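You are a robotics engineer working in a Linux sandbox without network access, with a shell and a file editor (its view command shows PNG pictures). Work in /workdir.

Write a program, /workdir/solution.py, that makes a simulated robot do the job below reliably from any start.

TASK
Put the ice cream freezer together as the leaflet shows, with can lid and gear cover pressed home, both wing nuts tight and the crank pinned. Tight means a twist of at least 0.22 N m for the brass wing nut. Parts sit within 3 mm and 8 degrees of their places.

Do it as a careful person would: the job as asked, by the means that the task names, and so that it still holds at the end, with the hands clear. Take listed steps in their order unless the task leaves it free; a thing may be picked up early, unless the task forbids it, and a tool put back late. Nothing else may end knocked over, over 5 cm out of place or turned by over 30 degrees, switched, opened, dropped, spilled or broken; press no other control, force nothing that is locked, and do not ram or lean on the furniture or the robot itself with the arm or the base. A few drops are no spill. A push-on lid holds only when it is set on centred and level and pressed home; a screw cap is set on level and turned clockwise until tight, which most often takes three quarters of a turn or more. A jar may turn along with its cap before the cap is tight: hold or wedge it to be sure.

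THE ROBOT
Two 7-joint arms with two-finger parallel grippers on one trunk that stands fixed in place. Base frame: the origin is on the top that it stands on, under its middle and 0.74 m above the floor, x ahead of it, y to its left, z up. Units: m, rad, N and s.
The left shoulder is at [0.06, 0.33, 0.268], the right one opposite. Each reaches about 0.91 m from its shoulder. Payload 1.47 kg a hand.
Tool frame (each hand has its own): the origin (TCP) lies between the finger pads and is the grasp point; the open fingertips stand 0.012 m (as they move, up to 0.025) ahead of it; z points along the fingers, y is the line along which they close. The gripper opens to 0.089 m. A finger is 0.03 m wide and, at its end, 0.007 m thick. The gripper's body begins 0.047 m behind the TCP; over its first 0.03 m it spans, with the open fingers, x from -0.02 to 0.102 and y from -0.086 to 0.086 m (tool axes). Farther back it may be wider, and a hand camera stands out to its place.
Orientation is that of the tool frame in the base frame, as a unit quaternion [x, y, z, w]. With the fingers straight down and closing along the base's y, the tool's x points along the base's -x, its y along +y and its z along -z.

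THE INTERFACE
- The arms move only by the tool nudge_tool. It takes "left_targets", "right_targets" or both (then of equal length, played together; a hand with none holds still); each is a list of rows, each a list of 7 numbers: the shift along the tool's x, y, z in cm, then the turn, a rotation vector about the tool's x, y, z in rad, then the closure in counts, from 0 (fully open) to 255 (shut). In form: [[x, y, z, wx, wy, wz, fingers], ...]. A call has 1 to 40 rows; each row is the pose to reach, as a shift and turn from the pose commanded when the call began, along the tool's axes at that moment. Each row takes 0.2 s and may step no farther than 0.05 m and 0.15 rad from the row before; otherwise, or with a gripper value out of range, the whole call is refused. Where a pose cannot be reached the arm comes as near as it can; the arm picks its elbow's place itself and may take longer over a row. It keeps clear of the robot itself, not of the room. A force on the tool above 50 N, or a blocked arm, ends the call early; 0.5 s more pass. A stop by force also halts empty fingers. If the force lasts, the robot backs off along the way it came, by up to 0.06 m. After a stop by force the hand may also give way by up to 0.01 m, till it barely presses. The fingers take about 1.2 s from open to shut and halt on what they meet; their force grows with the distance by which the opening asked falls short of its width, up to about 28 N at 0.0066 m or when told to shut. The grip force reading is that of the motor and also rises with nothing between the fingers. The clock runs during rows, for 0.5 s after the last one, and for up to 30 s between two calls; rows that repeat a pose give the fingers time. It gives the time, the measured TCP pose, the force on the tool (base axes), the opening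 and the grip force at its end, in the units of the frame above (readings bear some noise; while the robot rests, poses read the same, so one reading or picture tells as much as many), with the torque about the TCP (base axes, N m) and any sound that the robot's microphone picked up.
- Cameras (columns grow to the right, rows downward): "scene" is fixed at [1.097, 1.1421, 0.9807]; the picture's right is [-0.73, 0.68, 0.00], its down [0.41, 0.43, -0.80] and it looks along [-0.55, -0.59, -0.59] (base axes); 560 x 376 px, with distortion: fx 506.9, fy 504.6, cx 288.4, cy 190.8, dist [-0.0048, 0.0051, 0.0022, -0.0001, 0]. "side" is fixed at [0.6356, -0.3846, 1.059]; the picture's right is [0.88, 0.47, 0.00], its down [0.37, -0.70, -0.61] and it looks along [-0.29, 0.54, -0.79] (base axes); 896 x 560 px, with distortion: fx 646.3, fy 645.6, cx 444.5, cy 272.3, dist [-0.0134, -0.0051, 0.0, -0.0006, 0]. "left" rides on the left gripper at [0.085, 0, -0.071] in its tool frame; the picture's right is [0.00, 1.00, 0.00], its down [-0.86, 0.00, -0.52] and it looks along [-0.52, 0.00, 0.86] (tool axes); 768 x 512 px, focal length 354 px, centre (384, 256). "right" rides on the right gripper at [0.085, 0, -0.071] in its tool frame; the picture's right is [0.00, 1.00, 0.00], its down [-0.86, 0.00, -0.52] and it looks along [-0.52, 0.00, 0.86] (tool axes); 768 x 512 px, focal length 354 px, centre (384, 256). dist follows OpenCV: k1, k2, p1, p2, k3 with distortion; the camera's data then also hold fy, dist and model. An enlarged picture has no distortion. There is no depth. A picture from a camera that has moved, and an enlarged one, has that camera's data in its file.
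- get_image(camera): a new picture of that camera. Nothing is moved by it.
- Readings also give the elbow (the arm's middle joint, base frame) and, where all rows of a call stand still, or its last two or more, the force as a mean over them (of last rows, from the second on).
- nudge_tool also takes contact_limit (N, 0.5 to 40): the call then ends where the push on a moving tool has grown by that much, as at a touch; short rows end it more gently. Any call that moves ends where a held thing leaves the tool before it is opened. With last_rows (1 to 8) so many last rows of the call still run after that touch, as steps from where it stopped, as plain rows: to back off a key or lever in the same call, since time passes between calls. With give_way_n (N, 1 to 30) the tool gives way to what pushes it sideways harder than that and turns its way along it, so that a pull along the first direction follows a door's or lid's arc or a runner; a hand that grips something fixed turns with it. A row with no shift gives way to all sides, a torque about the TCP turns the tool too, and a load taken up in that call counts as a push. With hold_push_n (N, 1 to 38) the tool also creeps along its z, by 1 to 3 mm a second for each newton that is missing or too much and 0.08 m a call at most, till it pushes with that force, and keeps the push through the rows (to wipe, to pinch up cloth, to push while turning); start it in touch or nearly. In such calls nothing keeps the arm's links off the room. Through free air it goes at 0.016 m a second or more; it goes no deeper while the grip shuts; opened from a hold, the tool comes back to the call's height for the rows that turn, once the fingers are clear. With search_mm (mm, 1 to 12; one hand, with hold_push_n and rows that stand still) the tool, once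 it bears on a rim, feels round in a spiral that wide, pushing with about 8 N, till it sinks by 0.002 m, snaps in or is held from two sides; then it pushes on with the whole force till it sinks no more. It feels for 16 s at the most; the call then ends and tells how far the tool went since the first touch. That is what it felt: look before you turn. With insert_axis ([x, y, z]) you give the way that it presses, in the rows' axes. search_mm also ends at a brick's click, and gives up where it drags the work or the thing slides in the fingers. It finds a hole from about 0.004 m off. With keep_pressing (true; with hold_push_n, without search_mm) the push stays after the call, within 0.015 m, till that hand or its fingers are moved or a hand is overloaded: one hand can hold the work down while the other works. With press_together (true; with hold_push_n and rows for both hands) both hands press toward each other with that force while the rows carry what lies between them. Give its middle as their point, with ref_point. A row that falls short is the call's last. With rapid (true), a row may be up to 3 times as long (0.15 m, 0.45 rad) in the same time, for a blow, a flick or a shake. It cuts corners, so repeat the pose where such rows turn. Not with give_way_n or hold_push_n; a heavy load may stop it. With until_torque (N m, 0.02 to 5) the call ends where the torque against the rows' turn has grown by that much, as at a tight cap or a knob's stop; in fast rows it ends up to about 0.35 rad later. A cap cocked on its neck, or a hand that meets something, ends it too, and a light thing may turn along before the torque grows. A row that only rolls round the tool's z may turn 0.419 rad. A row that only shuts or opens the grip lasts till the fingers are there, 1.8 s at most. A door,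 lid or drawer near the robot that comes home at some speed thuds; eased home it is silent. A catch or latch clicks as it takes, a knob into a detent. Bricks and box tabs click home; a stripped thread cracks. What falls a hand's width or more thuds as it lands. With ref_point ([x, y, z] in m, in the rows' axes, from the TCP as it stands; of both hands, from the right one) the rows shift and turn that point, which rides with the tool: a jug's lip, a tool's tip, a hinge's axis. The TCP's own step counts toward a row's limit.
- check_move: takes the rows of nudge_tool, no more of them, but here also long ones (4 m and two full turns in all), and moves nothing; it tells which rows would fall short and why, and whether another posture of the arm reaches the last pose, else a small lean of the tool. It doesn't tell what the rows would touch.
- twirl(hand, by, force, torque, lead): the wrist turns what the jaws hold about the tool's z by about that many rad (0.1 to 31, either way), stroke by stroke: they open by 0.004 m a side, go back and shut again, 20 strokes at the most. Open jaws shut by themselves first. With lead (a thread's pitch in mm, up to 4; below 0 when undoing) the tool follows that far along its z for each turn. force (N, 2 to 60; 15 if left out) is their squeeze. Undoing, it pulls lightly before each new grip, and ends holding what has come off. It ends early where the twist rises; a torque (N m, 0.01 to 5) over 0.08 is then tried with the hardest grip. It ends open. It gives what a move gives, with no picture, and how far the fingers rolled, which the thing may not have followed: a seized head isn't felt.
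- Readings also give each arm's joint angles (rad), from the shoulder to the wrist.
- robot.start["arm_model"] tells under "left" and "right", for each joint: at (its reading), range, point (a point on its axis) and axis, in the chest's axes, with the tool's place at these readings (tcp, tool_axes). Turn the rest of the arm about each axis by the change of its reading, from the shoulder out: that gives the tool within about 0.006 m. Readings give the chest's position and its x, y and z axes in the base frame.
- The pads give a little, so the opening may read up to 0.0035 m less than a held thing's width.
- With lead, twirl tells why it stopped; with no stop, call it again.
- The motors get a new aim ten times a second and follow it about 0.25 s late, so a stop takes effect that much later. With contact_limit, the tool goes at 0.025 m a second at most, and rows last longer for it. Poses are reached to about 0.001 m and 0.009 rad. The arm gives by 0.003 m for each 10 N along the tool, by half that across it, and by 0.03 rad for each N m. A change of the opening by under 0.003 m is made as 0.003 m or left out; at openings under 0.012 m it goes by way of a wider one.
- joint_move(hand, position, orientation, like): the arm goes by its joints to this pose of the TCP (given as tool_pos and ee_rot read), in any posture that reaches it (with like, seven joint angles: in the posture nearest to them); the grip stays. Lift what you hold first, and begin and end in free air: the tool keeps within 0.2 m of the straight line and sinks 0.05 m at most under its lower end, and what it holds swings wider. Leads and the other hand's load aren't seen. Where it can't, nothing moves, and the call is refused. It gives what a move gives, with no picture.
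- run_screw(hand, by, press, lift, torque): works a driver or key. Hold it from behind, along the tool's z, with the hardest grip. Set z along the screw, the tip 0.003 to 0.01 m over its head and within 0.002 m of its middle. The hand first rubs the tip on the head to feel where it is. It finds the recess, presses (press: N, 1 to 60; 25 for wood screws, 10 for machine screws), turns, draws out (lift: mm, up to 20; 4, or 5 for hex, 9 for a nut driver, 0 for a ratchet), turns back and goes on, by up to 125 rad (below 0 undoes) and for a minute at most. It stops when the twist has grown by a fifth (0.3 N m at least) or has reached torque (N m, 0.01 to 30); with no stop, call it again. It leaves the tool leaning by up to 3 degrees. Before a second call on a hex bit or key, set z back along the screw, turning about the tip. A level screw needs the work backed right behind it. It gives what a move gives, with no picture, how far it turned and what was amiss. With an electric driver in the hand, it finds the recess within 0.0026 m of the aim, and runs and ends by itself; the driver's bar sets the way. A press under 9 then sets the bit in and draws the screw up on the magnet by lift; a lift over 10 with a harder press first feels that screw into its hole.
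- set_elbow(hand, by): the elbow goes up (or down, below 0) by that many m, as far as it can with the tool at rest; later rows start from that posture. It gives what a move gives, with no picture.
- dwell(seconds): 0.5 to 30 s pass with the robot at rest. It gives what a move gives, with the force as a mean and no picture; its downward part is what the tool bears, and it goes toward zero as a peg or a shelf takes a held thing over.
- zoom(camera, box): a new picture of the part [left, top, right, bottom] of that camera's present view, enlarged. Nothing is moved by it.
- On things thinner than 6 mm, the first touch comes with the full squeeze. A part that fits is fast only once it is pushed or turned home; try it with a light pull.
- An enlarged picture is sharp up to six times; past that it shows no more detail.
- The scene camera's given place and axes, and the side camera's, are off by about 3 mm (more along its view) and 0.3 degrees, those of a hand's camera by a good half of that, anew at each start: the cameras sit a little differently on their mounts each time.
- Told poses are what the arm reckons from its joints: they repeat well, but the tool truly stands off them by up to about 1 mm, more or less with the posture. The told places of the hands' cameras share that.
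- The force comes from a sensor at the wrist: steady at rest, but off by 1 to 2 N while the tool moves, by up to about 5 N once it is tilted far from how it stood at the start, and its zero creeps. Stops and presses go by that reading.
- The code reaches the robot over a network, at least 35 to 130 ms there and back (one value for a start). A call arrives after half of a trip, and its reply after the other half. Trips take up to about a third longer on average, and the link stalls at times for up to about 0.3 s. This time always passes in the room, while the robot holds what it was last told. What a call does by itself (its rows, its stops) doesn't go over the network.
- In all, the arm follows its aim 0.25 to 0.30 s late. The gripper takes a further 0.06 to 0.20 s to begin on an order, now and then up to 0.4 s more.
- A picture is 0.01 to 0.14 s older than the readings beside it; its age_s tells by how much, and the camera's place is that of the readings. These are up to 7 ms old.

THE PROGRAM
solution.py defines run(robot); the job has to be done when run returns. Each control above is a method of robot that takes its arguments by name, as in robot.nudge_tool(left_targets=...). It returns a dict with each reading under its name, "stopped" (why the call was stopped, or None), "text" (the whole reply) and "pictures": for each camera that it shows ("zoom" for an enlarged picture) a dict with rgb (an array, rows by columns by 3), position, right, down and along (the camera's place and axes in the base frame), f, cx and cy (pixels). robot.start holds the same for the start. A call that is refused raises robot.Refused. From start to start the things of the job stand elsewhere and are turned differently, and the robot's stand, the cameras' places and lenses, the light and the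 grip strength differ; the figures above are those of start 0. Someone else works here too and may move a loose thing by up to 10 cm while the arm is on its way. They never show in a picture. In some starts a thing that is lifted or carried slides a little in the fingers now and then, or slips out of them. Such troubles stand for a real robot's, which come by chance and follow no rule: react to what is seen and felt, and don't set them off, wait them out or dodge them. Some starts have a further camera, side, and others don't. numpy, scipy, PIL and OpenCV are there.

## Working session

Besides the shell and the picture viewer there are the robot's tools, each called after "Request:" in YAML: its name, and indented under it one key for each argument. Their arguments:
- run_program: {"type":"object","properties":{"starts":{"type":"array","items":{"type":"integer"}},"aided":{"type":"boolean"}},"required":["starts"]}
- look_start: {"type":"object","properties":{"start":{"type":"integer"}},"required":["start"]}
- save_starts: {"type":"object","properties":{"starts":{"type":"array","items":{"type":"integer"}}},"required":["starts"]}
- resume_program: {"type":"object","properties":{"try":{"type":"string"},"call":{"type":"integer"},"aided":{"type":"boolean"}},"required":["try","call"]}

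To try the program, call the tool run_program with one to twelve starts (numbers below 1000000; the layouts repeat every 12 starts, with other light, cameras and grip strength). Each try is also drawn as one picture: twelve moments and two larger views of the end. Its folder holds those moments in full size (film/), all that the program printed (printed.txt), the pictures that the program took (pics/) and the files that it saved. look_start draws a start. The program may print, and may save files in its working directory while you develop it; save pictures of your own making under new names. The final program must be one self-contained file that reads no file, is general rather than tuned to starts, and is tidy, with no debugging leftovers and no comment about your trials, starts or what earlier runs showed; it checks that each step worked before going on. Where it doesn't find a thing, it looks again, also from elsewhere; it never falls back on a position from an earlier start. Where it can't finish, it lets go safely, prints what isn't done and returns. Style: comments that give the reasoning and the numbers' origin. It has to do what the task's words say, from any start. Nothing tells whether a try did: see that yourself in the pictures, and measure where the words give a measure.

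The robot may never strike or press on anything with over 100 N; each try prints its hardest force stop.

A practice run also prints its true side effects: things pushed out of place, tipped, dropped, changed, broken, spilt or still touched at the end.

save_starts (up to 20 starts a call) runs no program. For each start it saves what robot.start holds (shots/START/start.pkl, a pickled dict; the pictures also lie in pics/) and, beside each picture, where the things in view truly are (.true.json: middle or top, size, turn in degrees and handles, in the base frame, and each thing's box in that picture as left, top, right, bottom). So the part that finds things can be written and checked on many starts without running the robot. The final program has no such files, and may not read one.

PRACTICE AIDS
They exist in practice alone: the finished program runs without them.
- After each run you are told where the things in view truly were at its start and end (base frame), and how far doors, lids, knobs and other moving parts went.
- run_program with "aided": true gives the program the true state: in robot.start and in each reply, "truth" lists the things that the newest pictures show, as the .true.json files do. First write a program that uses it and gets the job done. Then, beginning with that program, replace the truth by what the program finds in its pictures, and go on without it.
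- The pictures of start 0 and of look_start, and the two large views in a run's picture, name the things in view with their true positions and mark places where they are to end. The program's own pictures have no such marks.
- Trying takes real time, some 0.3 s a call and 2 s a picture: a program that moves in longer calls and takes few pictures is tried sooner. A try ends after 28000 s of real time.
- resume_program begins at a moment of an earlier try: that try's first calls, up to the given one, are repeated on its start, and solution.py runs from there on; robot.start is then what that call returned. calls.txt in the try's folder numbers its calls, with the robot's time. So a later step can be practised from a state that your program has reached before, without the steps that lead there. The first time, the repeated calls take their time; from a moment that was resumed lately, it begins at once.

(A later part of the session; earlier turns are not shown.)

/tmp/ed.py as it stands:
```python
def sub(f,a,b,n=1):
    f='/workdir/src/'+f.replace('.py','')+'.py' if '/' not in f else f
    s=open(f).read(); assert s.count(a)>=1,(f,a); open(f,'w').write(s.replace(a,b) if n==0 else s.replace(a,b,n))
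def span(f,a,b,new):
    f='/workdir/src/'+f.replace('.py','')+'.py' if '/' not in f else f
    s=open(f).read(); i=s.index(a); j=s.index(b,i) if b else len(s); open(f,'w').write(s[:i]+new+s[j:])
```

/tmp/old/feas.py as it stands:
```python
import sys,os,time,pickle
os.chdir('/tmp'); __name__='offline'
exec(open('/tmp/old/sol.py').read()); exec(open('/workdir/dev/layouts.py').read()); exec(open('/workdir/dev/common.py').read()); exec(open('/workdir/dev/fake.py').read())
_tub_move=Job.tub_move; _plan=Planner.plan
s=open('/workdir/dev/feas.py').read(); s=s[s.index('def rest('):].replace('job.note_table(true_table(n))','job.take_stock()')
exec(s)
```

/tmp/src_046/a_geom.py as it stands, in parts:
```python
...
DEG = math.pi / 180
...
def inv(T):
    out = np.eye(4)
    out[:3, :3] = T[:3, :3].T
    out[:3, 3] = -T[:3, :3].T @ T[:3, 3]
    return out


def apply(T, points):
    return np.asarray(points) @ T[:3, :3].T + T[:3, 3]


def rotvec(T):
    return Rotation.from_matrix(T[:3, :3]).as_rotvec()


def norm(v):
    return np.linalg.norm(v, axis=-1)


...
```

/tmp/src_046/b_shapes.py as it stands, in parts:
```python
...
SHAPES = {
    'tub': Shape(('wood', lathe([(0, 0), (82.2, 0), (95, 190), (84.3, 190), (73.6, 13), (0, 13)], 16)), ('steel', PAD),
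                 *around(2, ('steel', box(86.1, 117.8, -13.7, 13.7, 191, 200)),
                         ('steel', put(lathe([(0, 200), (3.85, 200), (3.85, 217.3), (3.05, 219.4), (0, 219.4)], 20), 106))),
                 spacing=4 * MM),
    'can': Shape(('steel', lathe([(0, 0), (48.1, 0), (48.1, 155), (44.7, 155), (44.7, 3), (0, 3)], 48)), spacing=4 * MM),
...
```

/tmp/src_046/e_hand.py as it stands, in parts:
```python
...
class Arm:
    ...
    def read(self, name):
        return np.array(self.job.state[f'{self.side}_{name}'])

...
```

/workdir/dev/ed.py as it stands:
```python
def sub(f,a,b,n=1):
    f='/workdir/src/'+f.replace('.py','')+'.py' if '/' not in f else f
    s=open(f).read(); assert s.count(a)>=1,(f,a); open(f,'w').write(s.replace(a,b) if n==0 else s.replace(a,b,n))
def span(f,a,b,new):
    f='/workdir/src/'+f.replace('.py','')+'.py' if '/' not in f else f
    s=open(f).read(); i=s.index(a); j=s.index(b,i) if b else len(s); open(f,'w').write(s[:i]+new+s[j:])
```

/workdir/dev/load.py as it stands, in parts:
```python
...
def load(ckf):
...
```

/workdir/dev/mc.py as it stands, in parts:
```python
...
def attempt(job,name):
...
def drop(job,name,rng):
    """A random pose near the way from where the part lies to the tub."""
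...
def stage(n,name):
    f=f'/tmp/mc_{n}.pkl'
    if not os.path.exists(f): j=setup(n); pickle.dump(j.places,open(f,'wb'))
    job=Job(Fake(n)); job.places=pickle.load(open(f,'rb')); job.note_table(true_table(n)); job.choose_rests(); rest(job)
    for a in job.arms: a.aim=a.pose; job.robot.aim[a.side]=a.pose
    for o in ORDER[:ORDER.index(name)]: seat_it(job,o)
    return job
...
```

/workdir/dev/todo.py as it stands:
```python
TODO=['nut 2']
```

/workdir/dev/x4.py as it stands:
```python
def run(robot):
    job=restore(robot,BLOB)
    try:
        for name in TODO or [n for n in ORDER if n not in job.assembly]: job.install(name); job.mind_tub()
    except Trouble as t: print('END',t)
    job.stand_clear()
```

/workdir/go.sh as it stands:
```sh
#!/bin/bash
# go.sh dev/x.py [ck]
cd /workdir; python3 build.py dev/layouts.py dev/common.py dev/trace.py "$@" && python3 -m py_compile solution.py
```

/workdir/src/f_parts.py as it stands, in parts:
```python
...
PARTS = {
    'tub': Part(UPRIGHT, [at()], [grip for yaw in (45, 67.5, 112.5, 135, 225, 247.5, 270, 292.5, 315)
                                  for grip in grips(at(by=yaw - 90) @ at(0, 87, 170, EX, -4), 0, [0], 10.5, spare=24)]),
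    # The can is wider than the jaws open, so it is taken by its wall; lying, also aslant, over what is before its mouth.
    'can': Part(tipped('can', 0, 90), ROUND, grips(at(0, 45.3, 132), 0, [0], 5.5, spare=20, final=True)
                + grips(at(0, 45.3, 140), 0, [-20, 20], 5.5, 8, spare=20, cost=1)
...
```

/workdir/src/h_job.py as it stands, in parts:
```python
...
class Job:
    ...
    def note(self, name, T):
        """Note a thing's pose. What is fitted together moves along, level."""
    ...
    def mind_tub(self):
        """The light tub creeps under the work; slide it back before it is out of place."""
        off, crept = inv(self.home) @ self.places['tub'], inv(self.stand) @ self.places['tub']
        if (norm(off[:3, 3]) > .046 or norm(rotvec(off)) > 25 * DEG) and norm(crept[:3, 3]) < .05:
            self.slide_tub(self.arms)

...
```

```bash
cd /workdir && cat src/f_parts.py src/g_plan.py
```

```text
# ---------------------------------------------------------------------------
# How each part rests, how it may be held and where it belongs
# ---------------------------------------------------------------------------

def pointing(yaw, lean=0.0):
    """Fingers down, the camera on the side that yaw points to; lean swings the hand to that side."""
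    return turn(EZ * yaw) @ turn(EY * lean) @ turn(EX * math.pi)


def at(x=0, y=0, z=0, about=EZ, by=0):
    """A pose from mm and degrees."""
    return move(x * MM, y * MM, z * MM) @ turn(about * by * DEG)


def turns(count):
    return [at(by=360 * k / count) for k in range(count)]


def lowest(name, T):
    """The height of a thing's lowest point at the pose T."""
    return apply(T, SHAPES[name].corners)[:, 2].min()


def proof(name):
    """The quality from which a fit is believed. Right ones reach 0.5 to 0.9, but wood stands out less on the table."""
    return .32 if name in ('tub', 'dasher') else .41


def resting(name, *poses):
    """The poses, each lowered onto the table."""
    return [move(z=-lowest(name, T)) @ T for T in poses]


def tipped(name, *angles):
    """Rests of a round part with its axis so many degrees off upright and its x side up."""
    return resting(name, *(at(about=EY, by=-angle) for angle in angles))


def perches(name, level):
    """Poses of a part on something uneven at that height: each of its rests, and for a long part also aslant."""
    middle = SHAPES[name].middle
    slants = (0, -.25, .25, -.5, .5, -.8, .8) if name == 'dasher' else (0,)
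    return [displaced(T, np.r_[level * EZ, slant * EY], apply(T, middle)) for T in PARTS[name].rests for slant in slants]


@dataclass(eq=False)
class Grip:
    pose: np.ndarray                # of the tool, in the part's frame
    width: float                    # of the part between the fingers
    spare: float                    # how much wider they open to take it
    final: bool                     # whether it can be fitted like this
    cost: float


def grips(point, yaw, leans, width, reach=0, shift=0, spare=16, final=False, cost=0.0):
    """Grips on point (a pose) from above, leaning toward yaw, with the camera on either side.

    The fingertips pass the point by reach, and their middle line passes it shift to the side (mm).
    """
    slide = move(shift * MM, 0, reach * MM - fingertip(width * MM))
    return [Grip(point @ pointing(yaw * DEG, lean * DEG) @ slide @ roll, width * MM, spare * MM, final, cost)
            for lean in leans for roll in turns(2)]


def cornered(point, yaw, leans, width, depth, **more):
    """Leaning grips on something low: the lowest corner of the 30 mm wide pads lies depth under the point."""
    return [grip for lean in leans for grip in grips(point, yaw, [lean], width, depth * math.cos(lean * DEG),
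                                                     depth * math.sin(lean * DEG) - 15 * np.sign(lean), **more)]


def hub(floor, width):
    """Grips on an upright round part, down to floor: straight to fit it, leaning to fetch it from a tight spot."""
    return (grips(at(z=floor), 0, [0], width, final=True)[:1]
            + cornered(at(z=floor + 7), 0, [25, 50], width, 7, cost=.5))


@dataclass
class Part:
    rests: list                     # poses in which it lies still on the table
    twins: list                     # turns that leave it as it is
    grips: list
    base: str = None                # the thing that it is fitted to
    seats: list = None              # where it may end, in the frame of that thing
    way_in: np.ndarray = None       # from its seat back to where it is clear of the others
    entry: float = None             # how far before its seat it has to be in line
    marks: list = None              # groups of points on the base to aim by, one picture each
    threaded: bool = False          # whether it has to find the dasher's shaft first
    slack: float = .002             # how far short of its seat a light push may leave it
    rights: float = 0.0             # from what tilt (degrees) it safely falls back on its foot
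    shaky: list = ()                # further rests in which a fall may leave it, but a hand should not


def anyhow(x, y, z):
    """A seat in which the part may be turned any way."""
    return [at(x, y, z) @ T for T in turns(12)]


def circle(x, y, z, radius):
    return np.array([(at(x, y, z) @ T @ at(radius))[:3, 3] for T in turns(8)])


def stud(x):
    return np.r_[circle(x, 0, 220, 6), circle(x, 0, 211, 12)]


def nut(x):
    """It is turned by its hub, and stood up by its wing tips.

    It lies on the side of its hub, where it may roll until a wing touches, or on both wings.
    After a fall it may also stand on their tips.
    """
    sides = [at(about=EX, by=90), at(about=EX, by=119)]
    hands = grips(at(z=2.5), 0, [0], 18, final=True)[:1] + cornered(at(z=8), 0, [30], 18, 5.5, cost=.5)
    for side, depth in zip(sides, (8.5, 4.9)):
        hands += grips(at(z=17) @ inv(side), -90, [0], 47.5, depth, 6, spare=12)
        hands += cornered(at(z=15.5) @ inv(side), -90, [70, 62], 47.5, depth, spare=12)
        hands += cornered(at(z=17) @ inv(side), -90, [25, -25, -60], 47.5, depth, spare=12, cost=.5)
    rests = UPRIGHT + resting('nut', *sides, sides[0] @ at(by=-17), sides[0] @ at(by=17))
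    return Part(rests, turns(2), hands, 'tub', anyhow(x, 0, 209.7), .03 * EZ, .0097, [stud(x)], slack=.012, rights=28,
                shaky=tipped('nut', 180))


def lying_nut(name, T):
    return name in NUTS and abs(T[2, 2]) < .7 and lowest(name, T) < .004


def unrolled(name, T):
    """The pose from which grips on a thing at T are reckoned: on a nut that has rolled, the jaws stay level."""
    return T @ turn(EZ * -math.atan(T[2, 0] / T[2, 1])) if lying_nut(name, T) else T


def lowered(name, T, grip, tool):
    """The fingertips keep 1 mm off the table, but a nut's lower wing may end 4 mm over it and needs their all."""
    height = Room.height(hand_balls(grip.width), tool)
    return move(z=-height if lying_nut(name, T) else max(.001 - height, 0)) @ tool


def bites(name, T, grip, tool):
    """Whether the pads would pass both wing tips, if it is a lying nut."""
    if not lying_nut(name, T):
        return True
    x, _, z = apply(inv(lowered(name, T, grip, tool)) @ T, [(-.0239, 0, .0171), (.0239, 0, .0171)]).T
    return min(.015 - np.abs(x).max(), fingertip(grip.width) - z.max()) > .0009


RIM = .19               # the height of the tub's rim
TIGHT = .31             # N m: the 0.22 that are asked for, and what the reading may be off by
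WINGS_CLEAR = .056      # the opening at which the fingers pass round a nut's wings
PRESSED, NUTS = ('lid', 'cover'), ('nut 1', 'nut 2')
UPRIGHT = [at()]
ROUND = turns(12)
HANDLE = at(0, 48, -80, EX, -90)
STUDS, CAN_RIM, HOUSING = [stud(-106), stud(106)], [circle(0, 0, 156, 48)], [circle(0, 0, 33, 30)]
SHAFT_END = circle(0, 0, 206, 6)
SQUARE = [np.r_[circle(0, 127, 27, 9), circle(0, 112, 33, 9)]]
PARTS = {
    'tub': Part(UPRIGHT, [at()], [grip for yaw in (45, 67.5, 112.5, 135, 225, 247.5, 270, 292.5, 315)
                                  for grip in grips(at(by=yaw - 90) @ at(0, 87, 170, EX, -4), 0, [0], 10.5, spare=24)]),
    # The can is wider than the jaws open, so it is taken by its wall; lying, also aslant, over what is before its mouth.
    'can': Part(tipped('can', 0, 90), ROUND, grips(at(0, 45.3, 132), 0, [0], 5.5, spare=20, final=True)
                + grips(at(0, 45.3, 140), 0, [-20, 20], 5.5, 8, spare=20, cost=1)
                + cornered(at(0, 44.7, 147), 0, [-45, 45], 6.5, 9, spare=20, cost=2),
                'tub', anyhow(0, 0, 24), .205 * EZ, .18, STUDS),
    # The dasher is fitted by its shaft, with its blades in the camera's view, and shifted on the table by two of
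    # its blades. The more the shaft runs across the pads, the less it swings between them.
    'dasher': Part(resting('dasher', at(about=EY, by=90) @ at(by=45)), turns(4),
                   [grips(at(z=184), 45, [lean], 8.5, 12, spare=20, final=True, cost=cost)[0]
                    for lean, cost in ((35, 5), (46, 1), (56, 0), (66, .5))]
                   + grips(at(z=85), 45, [65, 90, 115], 63.2, -12),
                   'can', anyhow(0, 0, 4), .21 * EZ, .151, CAN_RIM),
    'lid': Part(UPRIGHT, ROUND, hub(14, 28), 'can', anyhow(0, 0, 146), .09 * EZ, .064, CAN_RIM, True, .005),
    # The frame weighs 4 N, with its middle 23 mm toward the tube. It would swing in a grip on the round housing,
    # and does on the tube unless the pads touch that over their whole width, which they do up to a lean of 12 degrees.
    'frame': Part(UPRIGHT, [at()], grips(at(0, 46, 12.5), 90, [0], 21.6, spare=8, final=True)
                  + grips(at(0, 46, 15), 90, [12], 21.6, spare=8, final=True, cost=2.5)
                  + [grip for x in (-47, 47) for grip in grips(at(x, 0, 1.5), 0, [0], 25.8, spare=12, final=True, cost=5)],
                  'tub', [at(z=200)], .06 * EZ, .034, STUDS, True),
    'nut 1': nut(-106),
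    'nut 2': nut(106),
    # Only the thin first 11 mm of the fingers fit into the housing beside the gear's hub.
    # Gear and cover lie on rim and hub when they have fallen over, and are then taken across the rim.
    'gear': Part(tipped('gear', 0, 122), ROUND, hub(17.5, 20)[:1] + hub(8.5, 20)[1:]
                 + grips(at(z=3), 0, [85, 105, 123], 45.2, 5),
                 'frame', anyhow(0, 0, 10), .05 * EZ, .024, HOUSING, True, rights=50, shaky=tipped('gear', 180)),
    'cover': Part(tipped('cover', 0, 138), ROUND, hub(19.5, 16.5) + grips(at(z=10), 0, [95, 115, 135], 60.2, 5),
                  'frame', anyhow(0, 0, 26), .03 * EZ, .006, HOUSING, slack=.003, rights=50, shaky=tipped('cover', 180)),
    # The crank is stood up by its handle, so that its hub can then be taken by the sides. It is shifted by its arm.
    'crank': Part(resting('crank', at(about=EX, by=84.8),
                          *(at(about=EY, by=87.5 * side) @ at(by=3 * side) for side in (1, -1))),
                  [at()], grips(at(), 90, [65], 23.7, 1, -3, final=True)
                  + grips(at(), 90, [45], 23.7, -1, -4, final=True, cost=.5)
                  + [grip for yaw in (0, 180) for lean, reach, shift in ((45, 4, 6), (65, 4, 2), (90, 9, 0))
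                     for grip in grips(HANDLE, yaw, [lean], 23, reach, shift)]
                  + [grip for side in (90, -90) for grip in cornered(at(0, 2.4, -42, EY, side), 0, [0, -30, 30], 6.6, 8)],
                  'frame', [at(0, 109, 20.3)], .052 * EY, .036, SQUARE, slack=.003,
                  shaky=resting('crank', at(about=EX, by=2.9))),
    # The fingertips have to stay above the crank's hub, 6 mm over the shaft. A pin that has fallen over is hard to
    # stand up again, so it is then fitted in the grip that takes it up. One on its head is laid down by its shank.
    'pin': Part(tipped('pin', 0, 86), ROUND, grips(at(z=30.5), 0, [0], 12.2, final=True)[:1]
                + cornered(at(z=35), 0, [22, 45], 12.2, 6, final=True, cost=1)
                + cornered(at(0, 0, 35, EY, 90), 180, [60, 48], 12.2, 4.8, final=True, cost=2)
                + cornered(at(0, 0, 31, EY, 90), 180, [0, -30], 12.2, 4.8)
                + cornered(at(0, 0, 9, EY, 90), 180, [-45], 5, 4.5, cost=3),
                'frame', anyhow(0, 126.6, 4.2), .04 * EZ, .0221, SQUARE, slack=.004, shaky=tipped('pin', 180)),
}
ORDER = [name for name in PARTS if name != 'tub']
PARTS['leaflet'], PARTS['block'] = Part(UPRIGHT, [at()], []), Part(UPRIGHT, turns(4), [])

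# The order of the search, large things first so that they can be masked, and the least score
# of each: some two thirds of what it scores in plain view, and more than other things reach.
LEAST = {'tub': 1, 'can': 1.4, 'leaflet': .8, 'frame': 1.1, 'lid': 1.3, 'dasher': .85, 'crank': 1.1,
         'cover': 1.2, 'gear': 1.15, 'nut 1': .65, 'nut 2': .65, 'pin': .45, 'block': 1.45}


# ---------------------------------------------------------------------------
# Planning: which hand takes a part how, and where it changes its grip
# ---------------------------------------------------------------------------

BACK = .07          # from this far behind a grip the camera has it in the middle of its picture
TOLL = 6            # the cost of carrying a part by one m; a tight fit for hand or arm costs 3

# One arm's visit to a pose of the part: from posture, the tool goes straight to tool.
Visit = namedtuple('Visit', 'cost arm grip posture tool')


def best(visits):
    return min(filter(None, visits), key=lambda visit: visit.cost, default=None)


def cheapest(ways):
    return min(ways, key=FIRST, default=None)


class Planner:
    """Plans the moves of one part among the things as they stand now."""

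    def __init__(self, job, name):
        self.job, self.name = job, name
        self.part, self.shape = PARTS[name], SHAPES[name]
        self.rooms = {arm: arm.room([name], parked=True) for arm in job.arms}
        self.known = {}

    def _visit(self, arm, grip, tool, spare, way_in, picking, least=.0005, stroke=0.0):
        """The empty hand comes or goes along its own z, the full one along way_in, at least least off all things."""
        room = self.rooms[arm]
        empty = [tool @ move(z=-BACK), tool]
        full = [tool, move(*way_in) @ tool]
        turning = [tool @ turn(EZ * stroke * share) for share in (0, .5, 1)] if stroke else [tool]
        shut = room.holding(grip.width)
        if shut.hand_gap([tool], -.001 if picking else -.002)[0] < 0:
            return None
        # The table's height is known better than any thing's place, hence 0.012 m to its credit.
        wide = room.holding(grip.width + spare)
        gap = min(wide.hand_gap(line(empty, .012, 1) + line(turning, 1, .3), -.012).min(),
                  shut.hand_gap(line(full, .012, 1), -.012).min())
        if gap < least:
            return None
        poses = empty + full[1:] if picking else full[::-1] + turning[1:] + [turning[-1] @ move(z=-.05)]
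        found = wide.postures(poses, arm.joints, toll=TOLL if arm.held and not picking else 0)
        if found is None:
            return None
        # What has gone wrong before is tried again only for want of anything else.
        failures = sum(arm is other and norm(rotvec(inv(tool) @ T)) < .3 and norm(tool[:3, 3] - T[:3, 3]) < .03
                       for other, T in self.job.failures)
        # An upper arm that leans far back swings the shoulder to and fro beside the tub with every stroke.
        swaying = max(-1.1 - found[2][1], 0) if stroke else 0
        cost = found[0] + grip.cost + 3 * max(1 - gap / .012, 0) ** 2 + 10 * (failures + swaying)
        return Visit(cost, arm, grip, found[1], tool)

    def take(self, arm, grip, T):
        tools = [unrolled(self.name, T) @ twin @ grip.pose for twin in self.part.twins]
        return best(self._visit(arm, grip, tool, grip.spare, self.job.way_out(self.name, T), True)
                    for tool in tools if bites(self.name, T, grip, tool))

    def _eased(self, T, grip):
        """The tool's pose for letting go of the part at T. With a flat hand, one that rights itself is left tilted."""
        tool = T @ grip.pose
        lean = math.acos(np.clip(-tool[2, 2], -1, 1))
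        if T[2, 2] < .99 or lean < 55 * DEG:
            return tool
        away = unit(tool[:3, 2] * (1, 1, 0))
        corners = apply(T, self.shape.corners)
        foot = ((corners[corners[:, 2] < .001] - T[:3, 3]) @ away).max()
        tilt = min(self.part.rights * DEG, lean - 40 * DEG)
        return displaced(tool, np.r_[0, 0, 0, tilt * np.cross(EZ, away)], T[:3, 3] + foot * away)

    def lay(self, arm, grip, T):
        """Setting the part down on the table at T."""
        room = self.rooms[arm].holding(grip.width, self.shape, inv(grip.pose))
        tools = [self._eased(T @ twin, grip) for twin in self.part.twins[::6 if self.part.twins is ROUND else 1]]
        return best(self._visit(arm, grip, tool, grip.spare, .04 * EZ, False, least=.008)
                    for tool in tools if room.hand_gap([tool], -1)[0] > .008)

    def seat(self, arm, grip):
        """Fitting the part."""
        base = self.job.places[self.part.base]
        way_in, stroke = base[:3, :3] @ self.part.way_in, math.pi if self.name in NUTS else 0.0
        return best(self._visit(arm, grip, base @ T @ grip.pose, .003, way_in, False, stroke=stroke)
                    for T in self.part.seats)

    def _once(self, method, *arguments):
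        key = method, *(x.tobytes() if isinstance(x, np.ndarray) else x for x in arguments)
            self.known[key] = method(*arguments)

    def stops(self, T):
        """Poses on the table at which the part may wait for a new grip: where it lay, at T, then on open spots."""
        here = apply(T, self.shape.middle) * (1, 1, 0)
        here += self.job.inward(self.name, here)            # what falls off the table is gone for good
        rests = [move(*-apply(rest, self.shape.middle) * (1, 1, 0)) @ rest for rest in self.part.rests]
        poses = sorted((yaw @ rest for yaw in turns(12) for rest in rests), key=lambda pose: norm(rotvec(pose @ inv(T))))
        return [move(*spot) @ pose for spot in [here] + self.job.spots(self.name, here) for pose in poses]

    def hops(self, T, count):
        """The cheapest way found from T to the seat in count hops: (cost, first take, its end), or None."""
        pairs = [(arm, grip) for arm in self.job.arms for grip in self.part.grips]
        if count > 1:
            return self.relay(list(filter(None, (self._once(self.take, *pair, T) for pair in pairs))), count)
        ends = filter(None, (self._once(self.seat, arm, grip) for arm, grip in pairs if grip.final))
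        both = [(self._once(self.take, end.arm, end.grip, T), end) for end in ends]
        return cheapest((take.cost + end.cost, take, None) for take, end in both if take)

    def relay(self, takes, count):
        """The same for a way that begins with one of the takes and ends its first hop on the table."""
        ways, takes = [], sorted(takes, key=lambda take: take.cost)[:8]
        for stop in self.waiting if takes else ():
            for take in takes:
                end = self._once(self.lay, take.arm, take.grip, stop)
                rest = end and self._once(self.hops, stop, count - 1)
                if rest:
                    # The grips that cannot fit the part are the least secure, so their ways should be short.
                    far = take.arm.chain.mileage(take.posture, end.posture) + .05 * norm(rotvec(inv(end.tool) @ take.tool))
                    ways.append((take.cost + end.cost + rest[0] + TOLL * far, take, stop))
                if end:
                    break
            if len(ways) >= (8 if count == self.depth else 2):
                break
        return cheapest(ways)

    def fits(self):
        """Whether any hand could fit the part."""
        return any(self._once(self.seat, arm, grip) for arm in self.job.arms for grip in self.part.grips if grip.final)

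    def plan(self):
        """The first hop of a good way: its cost, how to take the part, and where to set it down (None: its seat)."""
        T, ways = self.job.places[self.name], []
        self.waiting = self.stops(T)
        for self.depth in (1, 2, 3) if self.fits() else ():
            ways += filter(None, [self.hops(T, self.depth)])
            if ways and cheapest(ways)[0] < 5 * self.depth + 6:
                break
        return cheapest(ways)

    def put_by(self, arm, grip):
        """Where to set down the part that arm holds in this grip: best where it can go on from, else anywhere."""
        self.waiting = self.stops(arm.source)
        for self.depth in (2, 3):
            way = self.relay([Visit(0, arm, grip, arm.joints, arm.pose)], self.depth)
            if way:
                return way[2]
        # Failing that it is let go leaning, with the hand as much more upright as it takes.
        for share in (0, .25, .5, .75, 1):
            for stop in self.waiting:
                fingers = (stop @ grip.pose)[:3, 2]
                spin = share * math.acos(np.clip(-fingers[2], -1, 1)) * unit(np.cross(EZ, fingers))
                T = resting(self.name, displaced(stop, np.r_[0, 0, 0, spin], apply(stop, self.shape.middle)))[0]
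                if self.lay(arm, grip, T):
                    return T
        raise Trouble(f'the {self.name} cannot be set down as it is held')

    def rough_grips(self, T):
        """Grips from all sides, low over the table, on whatever of the part at T then lies between the pads."""
        points = apply(T, self.shape.cloud()[0])
        low = points[points[:, 2] < .025]
        cells = np.unique(np.round((low - apply(T, self.shape.middle))[:, :2] / .04), axis=0, return_inverse=True)[1]
        for cell in set(cells.ravel()):
            point = move(*low[cells.ravel() == cell].mean(0)[:2], .008)
            for grip in (grip for yaw in range(0, 360, 30) for grip in cornered(point, yaw, [0, 30, 55], 20, 7)):
                x, y, z = apply(inv(grip.pose), points).T
                y = y[(np.abs(x) < .013) & (np.abs(y) < .05) & (-.01 < z) & (z < fingertip(.02) - .002)]
                if len(y) > 10 and np.ptp(y) < OPEN - .015:
                    tool = grip.pose @ move(y=(y.min() + y.max()) / 2)
                    yield Grip(inv(T) @ tool, np.ptp(y), .014, False, 30 / len(y))

    def drag(self):
        """How to draw the part into the open in a rough grip: (cost, visit, shift), or None."""
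        T, ways = self.job.places[self.name], []
        shifts = np.array([U[:3, 0] * size for U in turns(12) for size in (.05, .1)])
        merits = self.job.openness(self.name, apply(T, self.shape.middle) * (1, 1, 0) + shifts)
        rough = list(self.rough_grips(T))
        for arm in self.job.arms:
            whole = arm.room(parked=True)
            takes = [self._visit(arm, grip, T @ grip.pose, grip.spare, .002 * EZ, True) for grip in rough
                     if whole.holding(grip.width + grip.spare).hand_gap([T @ grip.pose], -1)[0] > .002]
            for take in sorted(filter(None, takes), key=FIRST)[:6]:
                room = self.rooms[arm].holding(take.grip.width, self.shape, inv(take.grip.pose))
                least = min(room.hand_gap([take.tool], -1)[0] - .001, .004)
                for k in np.argsort(-merits)[:np.sum(merits > -9)]:
                    end = move(*shifts[k]) @ take.tool
                    poses = [take.tool @ move(z=-BACK), take.tool, end, end @ move(z=-BACK)]
                    if (room.hand_gap(line(poses[1:], .01, 1), -1).min() > least
                            and room.postures(poses, take.posture, take.posture)):
                        ways.append((take.cost - 100 * merits[k], take, shifts[k]))
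                        break
        return cheapest(ways)
```

```bash
cd /workdir && cat sum.sh lg.sh res.sh && ls runs | tail -30 | tr '\n' ' ' && grep -h -i "tub" runs/0[2-4]*/printed.txt | grep -i -E "trying again|PRINT" | sed -E 's/^[0-9. ]+//' | cut -c1-100 | sort | uniq -c | sort -rn | head -20
```

```text
#!/bin/bash
for d in /workdir/runs/$1*; do echo "=== $d"; grep -E "${2:-RESULT|SHORT|PLAN|PRINT|JOINTS|REFUSED|heard|left the tool}" $d/log.txt | sed -E 's/F \[.*\] w=/w=/' | cut -c1-${3:-170}; tail -n 1 $d/log.txt | cut -c1-120; done
#!/bin/bash
# lg.sh run_start from-regex [exclude] [lines] [width]
grep -v " travel \|JOINTS" /workdir/runs/$1/log.txt | sed -n "/$2/,\$p" | grep -vE "${3:-^$}" | sed -E 's/ the force on the tool changed by as much as was asked.*/ contact/; s/stopped in row ([0-9]+) \([a-z]+ hand\)/stop\1/; s/ M \[([^]]*) +([-0-9.]+) *\]/ Mz \2/; s/\{.contact_limit.: ([0-9.]+)\}/cl\1/; s/ +/ /g; s/\[ /[/g; s/ \]/]/g' | head -${4:-60} | cut -c1-${5:-170}
#!/bin/bash
# res.sh ck 'list of names' [extra dev file]
cd /workdir; echo "TODO=$2" > dev/todo.py; ./go.sh dev/todo.py ${3:-dev/x4.py} $1
041_start84 041_start85 041_start86 041_start87 042_start0 043_start83 044_start78 044_start79 044_start82 044_start85 045_start88 045_start89 045_start90 045_start91 045_start92 045_start93 045_start94 045_start95 045_start96 045_start97 046_start100 046_start101 046_start102 046_start103 046_start104 046_start105 046_start106 046_start107 046_start98 046_start99      11 the tub is not where it was; trying again
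```

```bash
cd /workdir && cat dev/load.py dev/x4.py && ls dev && ls runs/046_start105 | head -60 | tr '\n' ' '
```

```text
import sys; sys.argv=['x']; exec(open('/workdir/dev/mc.py').read())
import base64,zlib
def load(ckf):
    ck=pickle.load(open(f'/workdir/runs/{ckf}.pkl','rb'))
    for pic in ck['start']['pictures'].values(): pic['rgb']=pic['rgb'].shape
    r=Fake(0); job=restore(r,base64.b64encode(zlib.compress(pickle.dumps(ck)))); r.st=dict(ck['state']); r.st['pictures']={}
    r.ch={a.side:a.chain for a in job.arms}
    for a in job.arms: r.set(a.side,np.array(ck['state'][a.side+'_joint angles']))
    job.state=r.st
    for a in job.arms: a.aim=a.pose; r.aim[a.side]=a.pose
    return job
def run(robot):
    job=restore(robot,BLOB)
    try:
        for name in TODO or [n for n in ORDER if n not in job.assembly]: job.install(name); job.mind_tub()
    except Trouble as t: print('END',t)
    job.stand_clear()
arms.py
ba.py
carry.py
carve.pkl
common.py
det.py
detview.py
ed.py
f1.py
f2.py
fake.py
feas.py
kin.py
layouts.py
lint.py
load.py
map.py
mc.py
mont.py
off.py
ov.py
photo.py
shapes0.py
sv.py
todo.py
trace.py
viz.py
ways.py
why.py
x4.py
x5.py
x6.py
x7.py
calls.txt ck_0026_can.pkl ck_0041_can.pkl ck_0061_can.pkl ck_0096_can.pkl ck_0110_can.pkl ck_0122_can.pkl ck_0133_can.pkl ck_0146_can.pkl ck_0192_can.pkl ck_0204_can.pkl ck_0218_can.pkl ck_0262_can.pkl ck_0276_can.pkl ck_0311_can.pkl ck_0325_can.pkl ck_0359_can.pkl ck_0372_can.pkl ck_0408_can.pkl ck_0423_can.pkl ck_0488_can.pkl ck_0528_dasher.pkl ck_0550_dasher.pkl ck_0587_lid.pkl ck_0601_lid.pkl ck_0649_frame.pkl ck_0689_frame.pkl ck_0727_nut1.pkl ck_0748_nut1.pkl ck_0777_nut1.pkl ck_0912_nut2.pkl ck_0938_nut2.pkl ck_1068_gear.pkl ck_1093_gear.pkl ck_1130_cover.pkl ck_1165_crank.pkl ck_1182_crank.pkl ck_1206_crank.pkl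 ck_1224_crank.pkl ck_1260_crank.pkl ck_1280_crank.pkl ck_1314_pin.pkl ck_1318_pin.pkl ck_1362_pin.pkl ck_1406_pin.pkl ck_survey.pkl det1229_crank.pkl det1235_crank.pkl det1323_pin.pkl det1329_pin.pkl det1331_pin.pkl det1337_pin.pkl det1339_pin.pkl det1341_pin.pkl det1362_pin.pkl det1368_pin.pkl det1374_pin.pkl det1376_pin.pkl det1382_pin.pkl det1384_pin.pkl 
```

```bash
cd /workdir && for f in $(grep -l "the tub is not where" runs/0[2-4]*/printed.txt); do d=$(dirname $f); echo "$d $(grep -n 'the tub is not where' $d/log.txt | cut -c1-60 | tr '\n' ' ') | survey ends: $(grep -n -m1 -i 'PLAN can' $d/log.txt | cut -c1-30)"; done; cat dev/mc.py | head -120; cat dev/trace.py
```

```text
runs/041_start79 24:PRINT the tub is not where it was; trying again 50:PRINT the tub is not where it was; trying again 80:PRINT the tub is not where it was; trying again  | survey ends: 124:PLAN can cost 1.9 right gr
runs/045_start92 212:PRINT the tub is not where it was; trying again 250:PRINT the tub is not where it was; trying again 286:PRINT the tub is not where it was; trying again 322:PRINT the tub is not where it was; trying again 359:PRINT the tub is not where it was; trying again 407:PRINT the tub is not where it was; trying again 464:PRINT the tub is not where it was; trying again 499:PRINT the tub is not where it was; trying again  | survey ends: 52:PLAN can cost 1.7 right gri
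# offline: run install() with perfect vision on a kinematic stand-in, from random dropped poses
import sys,os,io,contextlib,traceback
os.chdir('/tmp'); __name__='offline'
_argv=sys.argv; sys.argv=['x']; exec(open('/workdir/dev/feas.py').read()); sys.argv=_argv
LINES=[]
def log(*a): LINES.append(' '.join(f'{x:.4g}' if isinstance(x,float) else str(x) for x in a))
def print(*a,**k): LINES.append('PRINT '+' '.join(map(str,a)))
import builtins; say=lambda *a: builtins.print(*a,flush=True)
Job.call=_call
Job.locate=lambda s,arm,name,shift=0: None
Job.inspect=lambda s,arm: True
Job.snap=lambda s,arm,*a: (None,arm.pose)
Job.measure=lambda s,arm,name,guess,*a,**k: (guess,1.)
Job.press=lambda s,arm,n: True
_fetch=Job.fetch
def fetch(s,name,visit): Fake.grip=visit.grip.width; return _fetch(s,name,visit)
Job.fetch=fetch
Fake.grip=0; _nudge=Fake.nudge_tool
def nudge(s,**k):
    r=_nudge(s,**k)
    for h in s.ch:
        if k.get(h+'_targets') and s.st[h+'_width']<s.grip-.003: s.st[h+'_width']=s.grip
    return s.st
Fake.nudge_tool=nudge
def insert(s,arm,seat,way,lean): arm.glide(seat@inv(arm.hold)); return 0.
Job.insert=insert
def screw(s,arm,name):
    s.places[name]=s.places['tub']@PARTS[name].seats[0]; arm.held=None; arm.jaws(WINGS_CLEAR); arm.glide(arm.aim@move(z=-BACK))
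Job.screw=screw
def attempt(job,name):
    LINES.clear(); t=time.process_time()
    try: _install(job,name); ok=True
    except Trouble as e: ok=False
    plans=[l.split() for l in LINES if l.startswith('PLAN')]
    msgs={}
    for l in LINES:
        if l.startswith(('PRINT','FAKE')): k=l.replace('PRINT the ','').replace('; trying again',''); msgs[k]=msgs.get(k,0)+1
    return ok,' '.join(p[-1] if 'NONE' in p else p[p.index('grip')-1][0]+p[p.index('grip')+1] for p in plans[:7])+' %.0fs '%(time.process_time()-t)+(str(msgs) if msgs else '')
def drop(job,name,rng):
    """A random pose near the way from where the part lies to the tub."""
    a,b=job.places[name][:3,3]*(1,1,0),job.places['tub'][:3,3]; sh=SHAPES[name]
    tree=cKDTree(np.concatenate([apply(T,SHAPES[o].cloud()[0]) for o,T in job.places.items() if o!=name]+[ar.chain.foot+.07*T[:3,0][None] for ar in job.arms for T in turns(24)])*(1,1,0))
    while 1:
        k=rng.integers(len(PARTS[name].rests)); R=PARTS[name].rests[k]
        p=a+rng.random()*(b-a)+np.r_[rng.normal(size=2)*.06,0]
        T=move(*p)@turn(EZ*rng.random()*7)@move(*-apply(R,sh.middle)*(1,1,0))@R
        if tree.query(apply(T,sh.cloud()[0])*(1,1,0))[0].min()>.002 and norm(p-b)>.09 and all(n@p>o+.03 for n,o in job.walls) and min(norm(p-ar.chain.foot) for ar in job.arms)>.08: return T,k
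_cache={}
def stage(n,name):
    f=f'/tmp/mc_{n}.pkl'
    if not os.path.exists(f): j=setup(n); pickle.dump(j.places,open(f,'wb'))
    job=Job(Fake(n)); job.places=pickle.load(open(f,'rb')); job.note_table(true_table(n)); job.choose_rests(); rest(job)
    for a in job.arms: a.aim=a.pose; job.robot.aim[a.side]=a.pose
    for o in ORDER[:ORDER.index(name)]: seat_it(job,o)
    return job
if sys.argv[0].endswith('mc.py'):
    mode=sys.argv[1]; names=[x.replace('_',' ') for x in sys.argv[2].split(',')] if sys.argv[2]!='all' else ORDER
    for seed in map(int,sys.argv[3:]):
        for name in names:
            job=stage(seed%12,name); info=''
            if mode=='drop':
                T,k=drop(job,name,np.random.default_rng([seed,ORDER.index(name)])); job.places[name]=T
                m=apply(T,SHAPES[name].middle); info='rest%d tub%.0f foot%.0f'%(k,1e3*norm((m-job.places['tub'][:3,3])[:2]),1e3*min(norm(m-a.chain.foot) for a in job.arms))
            try: ok,txt=attempt(job,name)
            except Exception: ok,txt=False,traceback.format_exc()[-400:]
            say(seed,name,'ok' if ok else 'FAIL',info,txt)
# development only: log of calls and fits, overlays, checkpoints
LOG=open('log.txt','w') if __name__!='offline' else None
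class Dev: calls=0; fits=0; job=None; t0=time.time()
def log(*a):
    s=' '.join(f'{x:.4g}' if isinstance(x,float) else str(x) for x in a)
    if LOG: LOG.write(s+'\n'); LOG.flush()
    else: print(s)
def overlay(shape,T,view,guess=None):
    im=np.ascontiguousarray(view.rgb[...,::-1]).copy()
    for P,c in((guess,(255,0,255)),(T,(0,255,0))):
        if P is None: continue
        for u,v in view.project(apply(P,outline(shape,P,view,250)[0])): cv2.circle(im,(int(round(u*16)),int(round(v*16))),14,c,-1,cv2.LINE_AA,4)
    return im
_fit=fit
def fit(shape,guess,views,spread,**k):
    T,q=_fit(shape,guess,views,spread,**k)
    name=next((n for n,s in SHAPES.items() if s is shape),'fingers').split()[0]
    piv=k.get('pivot'); piv=shape.middle if piv is None else piv; ax=k.get('axes',np.eye(3))
    f=sys._getframe(1)
    while f.f_code.co_name in('measure','refine','<genexpr>'): f=f.f_back
    who=f.f_code.co_name
    if sys._getframe(1).f_code.co_name=='candidates': return T,q
    Dev.fits+=1
    log(f'  fit#{Dev.fits} {who} {name} n={len(views)} q={q.round(2)} d=',((apply(T,piv)-apply(guess,piv))@ax*1e3).round(2),'r=',(rotvec(T@inv(guess))@ax/DEG).round(2))
    if LOG and views:
        ims=[overlay(shape,T,v) for v in views]; h=max(i.shape[0] for i in ims); ims=[cv2.resize(i,(768,512)) for i in ims]+[np.zeros((512,768,3),np.uint8)]*(len(ims)%2 if len(ims)>1 else 0)
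        cv2.imwrite(f'f{Dev.fits:03d}_{name}.jpg',ims[0] if len(ims)==1 else np.vstack([np.hstack(ims[i:i+2]) for i in range(0,len(ims),2)]))
        pickle.dump(dict(name=name,who=who,guess=guess,T=T,q=q,spread=spread,k=k,views=[pack(v) for v in views]),open(f'f{Dev.fits:03d}.pkl','wb'))
    return T,q
import sys
_call=Job.call
def call(self,name,**a):
    Dev.job=self
    try: r=_call(self,name,**a)
    except Trouble as e: log('REFUSED',name,e,a if name!='nudge_tool' else ''); raise
    Dev.calls+=1
    if name not in('zoom','get_image','check_move','dwell'):
        side=a.get('hand') or('left' if 'left_targets' in a else 'right'); f=sys._getframe(1)
        while f.f_code.co_name in('play','glide','swing','_carry','<genexpr>'): f=f.f_back
        extra=[l for l in r['text'].split('\n') if l and not l.startswith(('time_s','left_','right_','chest','hardest','stops so','truth','left joints','right joints'))]
        opts={k:v for k,v in a.items() if k not in('left_targets','right_targets','position','orientation','like','hand')}
        log(f'{Dev.calls} t={r["time_s"]:.1f} {f.f_code.co_name} {side[0]}',(np.array(r[side+'_tool_pos'])*1e3).round(1),'F',np.array(r[side+'_wrist_force']).round(1),'M',np.array(r[side+'_ft_torque']).round(3),f'w={r[side+"_width"]*1e3:.1f}',opts or '',' | '.join(extra)[:330])
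        if name=='joint_move' and np.abs(np.array(r[side+'_joint angles'])-a['like']).max()>.1: log('   JOINTS',np.array(r[side+'_joint angles']),'asked',np.array(a['like']))
    return r
Job.call=call
def checkpoint(job,tag):
    if not LOG: return
    st={k:v for k,v in job.robot.start.items()}
    pickle.dump(dict(calls=Dev.calls,start=st,state={k:v for k,v in job.state.items() if k!='pictures'},job={k:(v if k!='failures' else [(a.side,T) for a,T in v]) for k,v in job.__dict__.items() if k not in('robot','state','arms','left','right')},
        arms=[{k:(v if k!='grip' or v is None else v.__dict__) for k,v in a.__dict__.items() if k not in('job','other','chain')} for a in job.arms]),open(f'ck_{tag.replace(" ","")}.pkl','wb'))
class Proxy:
    def __init__(s,robot,start): s._r=robot; s.start=start
    def __getattr__(s,n): return getattr(s._r,n)
def restore(robot,blob):
    import base64,zlib
    ck=pickle.loads(zlib.decompress(base64.b64decode(blob)))
    for p in ck['start']['pictures'].values(): p['rgb']=np.zeros(p['rgb'],np.uint8)
    job=Job(Proxy(robot,ck['start'])); job.__dict__.update(ck['job']); job.state=robot.start; Dev.calls=ck['calls']
    if 'wall' in ck['job']: job.note_table(true_table(6 if ck['job']['ahead'][1]<-.72 else 9 if ck['job']['ahead'][1]<-.3 else 1 if 'block' in job.places and job.places['block'][0,3]<.35 else 0))
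    if job.home is None: job.home=job.stand=job.places['tub']
    job.failures=[(getattr(job,a),T) for a,T in job.failures]
    for a,d in zip(job.arms,ck['arms']):
        a.__dict__.update(d)
        if d.get('grip'): a.grip=Grip(**d['grip'])
    return job
_candidates=Job.candidates
def candidates(self,name,views,*a,**k):
    t=time.process_time(); r=_candidates(self,name,views,*a,**k)
    log('  detect',name,len(views),k or '',a[2:] or '',[(apply(T,SHAPES[name].middle)*1e3).round(0) for T in r[:2]],'%.1fs'%(time.process_time()-t))
    if LOG and (a or k): pickle.dump(dict(name=name,views=[pack(v) for v in views],box=a,k=k,places=dict(self.places)),open(f'det{Dev.calls}_{name[:5].strip()}.pkl','wb'))
    return r
Job.candidates=candidates
def _detect(job,name,views):
    for T in _candidates(job,name,views): job.note(name,T); return True
def peek(arm,tag,*a):
    cv2.imwrite(f'p_{tag}.jpg',arm.picture(*a).rgb[...,::-1])

_insert=Job.insert
def insert(self,arm,seat,way,lean):
    r=_insert(self,arm,seat,way,lean); log('SHORT',arm.held,r*1e3,'lean',(lean*1e3).round(1)); return r
Job.insert=insert
_install=Job.install
def install(self,name):
    log('#### INSTALL',name); _install(self,name); b=PARTS[name].base
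    T=inv(self.places[b])@self.places[name]; log('RESULT',name,'in',b,(T[:3,3]*1e3).round(1),(rotvec(T)/DEG).round(1),'t=%.0f wall %.0f cpu %.0f mem %d'%(self.state['time_s'],time.time()-Dev.t0,time.process_time(),__import__('resource').getrusage(0).ru_maxrss>>10))
Job.install=install
_plan=Planner.plan
def plan(self):
    t=time.process_time(); r=_plan(self)
    if r is None: log('PLAN',self.name,'NONE','%.1fs'%(time.process_time()-t)); return r
    c,take,stop=r; log('PLAN',self.name,'cost %.1f'%c,take.arm.side,'grip',self.part.grips.index(take.grip),'stop',stop is not None and (stop[:3,3]*1e3).round(),'%.1fs'%(time.process_time()-t)); return r
Planner.plan=plan
_survey=Job.survey
def survey(self):
    _survey(self); log('SURVEY lost',list(self.lost),'t=%.0f'%self.state['time_s']); checkpoint(self,'survey')
Job.survey=survey
_advance=Job.advance
def advance(self,name):
    if not any(a.held for a in self.arms): checkpoint(self,f'{Dev.calls:04d}_{name}')
    return _advance(self,name)
Job.advance=advance
_tub_move=Job.tub_move
def tub_move(self):
    t=time.process_time(); T=_tub_move(self); old=self.places['tub']; log('TUBMOVE',((T[:3,3]-old[:3,3])*1e3).round(),'%.0f deg'%(rotvec(T@inv(old))[2]/DEG),'%.1fs'%(time.process_time()-t)); return T
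Job.tub_move=tub_move
def print(*a,**k):
    import builtins; builtins.print(*a,**k)
    if LOG: log('PRINT',*a)
_note_table=Job.note_table
def note_table(self,table):
    _note_table(self,table); log('TABLE %.2f'%(heading(table[0,:3])/DEG),table[:,3].round(2))
Job.note_table=note_table
def true_table(n):
    yaw,*o={1:(0,-.27,-.4,-.47,-1.),6:(-45,-.27,-.4,-.48,-1.),9:(-45,-.32,-.24,-.42,-1.15)}.get(n%12,(0,-.22,-.45,-.52,-.95))
    return np.c_[[(turn(EZ*yaw*DEG)@T)[:3,0] for T in turns(4)],o]
```

```bash
cd /workdir && cat > /tmp/e5.py <<'E'
exec(open('/workdir/dev/ed.py').read())
sub('h_job','''        off, crept = inv(self.home) @ self.places['tub'], inv(self.stand) @ self.places['tub']
        if (norm(off[:3, 3]) > .046 or norm(rotvec(off)) > 25 * DEG) and norm(crept[:3, 3]) < .05:
''','''        off = inv(self.home) @ self.places['tub']
        if norm(off[:3, 3]) > .046 or norm(rotvec(off)) > 25 * DEG:
''')
E
python3 /tmp/e5.py && ./go.sh && cat > /tmp/sh1.py <<'E'
exec(open('/workdir/dev/load.py').read())
import sys as _s
def shaky(job,name,rng):
    P=PARTS[name]; keep=P.rests; P.rests=list(P.shaky) or keep[1:]
    try: return drop(job,name,rng)
    finally: P.rests=keep
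for name in os.environ['NAMES'].split(','):
  for seed in map(int,os.environ['SEEDS'].split(',')):
    job=stage(seed%12,name); T,k=shaky(job,name,np.random.default_rng([seed,7])); job.note(name,T)
    m=apply(T,SHAPES[name].middle); info='tub%.0f foot%.0f'%(1e3*norm((m-job.places['tub'][:3,3])[:2]),1e3*min(norm(m-a.chain.foot) for a in job.arms))
    try: ok,txt=attempt(job,name)
    except Exception: ok,txt=False,traceback.format_exc()[-400:]
    say(seed,name,'ok' if ok else 'FAIL',info,txt)
E
(NAMES=pin,crank SEEDS=0,1,2,3,4,5 timeout 550 python3 /tmp/sh1.py > /tmp/o1.txt 2>&1 &) ; NAMES="gear,cover,nut 1,can" SEEDS=0,2,3,7 timeout 550 python3 /tmp/sh1.py; cat /tmp/o1.txt
```

```text
0 gear ok tub428 foot498 l9 l8 l0 31s 
2 gear ok tub178 foot382 l9 l8 l0 50s 
3 gear ok tub184 foot105 1.2s 1.2s 1.2s 13s {'PRINT no hand can take the gear to its place as it lies': 1}
7 gear ok tub206 foot175 l9 l8 l0 62s 
0 cover ok tub449 foot416 l10 l8 l0 26s 
2 cover ok tub334 foot340 l10 l8 l0 44s 
3 cover ok tub179 foot147 l10 l5 l0 36s 
7 cover ok tub346 foot426 l10 l8 l0 43s 
0 nut 1 ok tub143 foot361 r25 l20 r0 85s 
2 nut 1 FAIL tub149 foot409 stall
  File "<string>", line 2679, in advance
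  File "<string>", line 2483, in advance
  File "<string>", line 1875, in find_lost
  File "<string>", line 1868, in find
  File "<string>", line 1910, in find_near
  File "<string>", line 1948, in examine
  File "<string>", line 2647, in candidates
  File "<string>", line 1814, in candidates
AttributeError: 'NoneType' object has no attribute 'among'

3 nut 1 FAIL tub141 foot347 stall
  File "<string>", line 2679, in advance
  File "<string>", line 2483, in advance
  File "<string>", line 1875, in find_lost
  File "<string>", line 1868, in find
  File "<string>", line 1910, in find_near
  File "<string>", line 1948, in examine
  File "<string>", line 2647, in candidates
  File "<string>", line 1814, in candidates
AttributeError: 'NoneType' object has no attribute 'among'

7 nut 1 ok tub291 foot527 l25 r15 r3 r0 97s 
0 can ok tub248 foot190 r4 r0 37s 
0 pin ok tub360 foot337 l13 l8 l12 l8 31s {'pin lies otherwise than was thought': 1}
1 pin ok tub249 foot344 l13 l7 12s 
2 pin ok tub387 foot291 l13 l11 l4 25s 
3 pin ok tub165 foot124 l13 l12 l6 31s 
4 pin ok tub280 foot318 l13 l11 l12 l12 l8 39s {'pin lies otherwise than was thought': 2}
5 pin ok tub107 foot185 3.0s 3.0s 3.0s 10s {'PRINT no hand can take the pin to its place as it lies': 1}
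0 crank ok tub273 foot424 l2 4s 
1 crank ok tub264 foot457 l19 l5 l0 80s 
2 crank ok tub266 foot396 l2 3s 
3 crank ok tub170 foot379 l0 2s 
4 crank ok tub228 foot331 l26 l13 l1 46s 
5 crank ok tub201 foot298 l0 2s 
```

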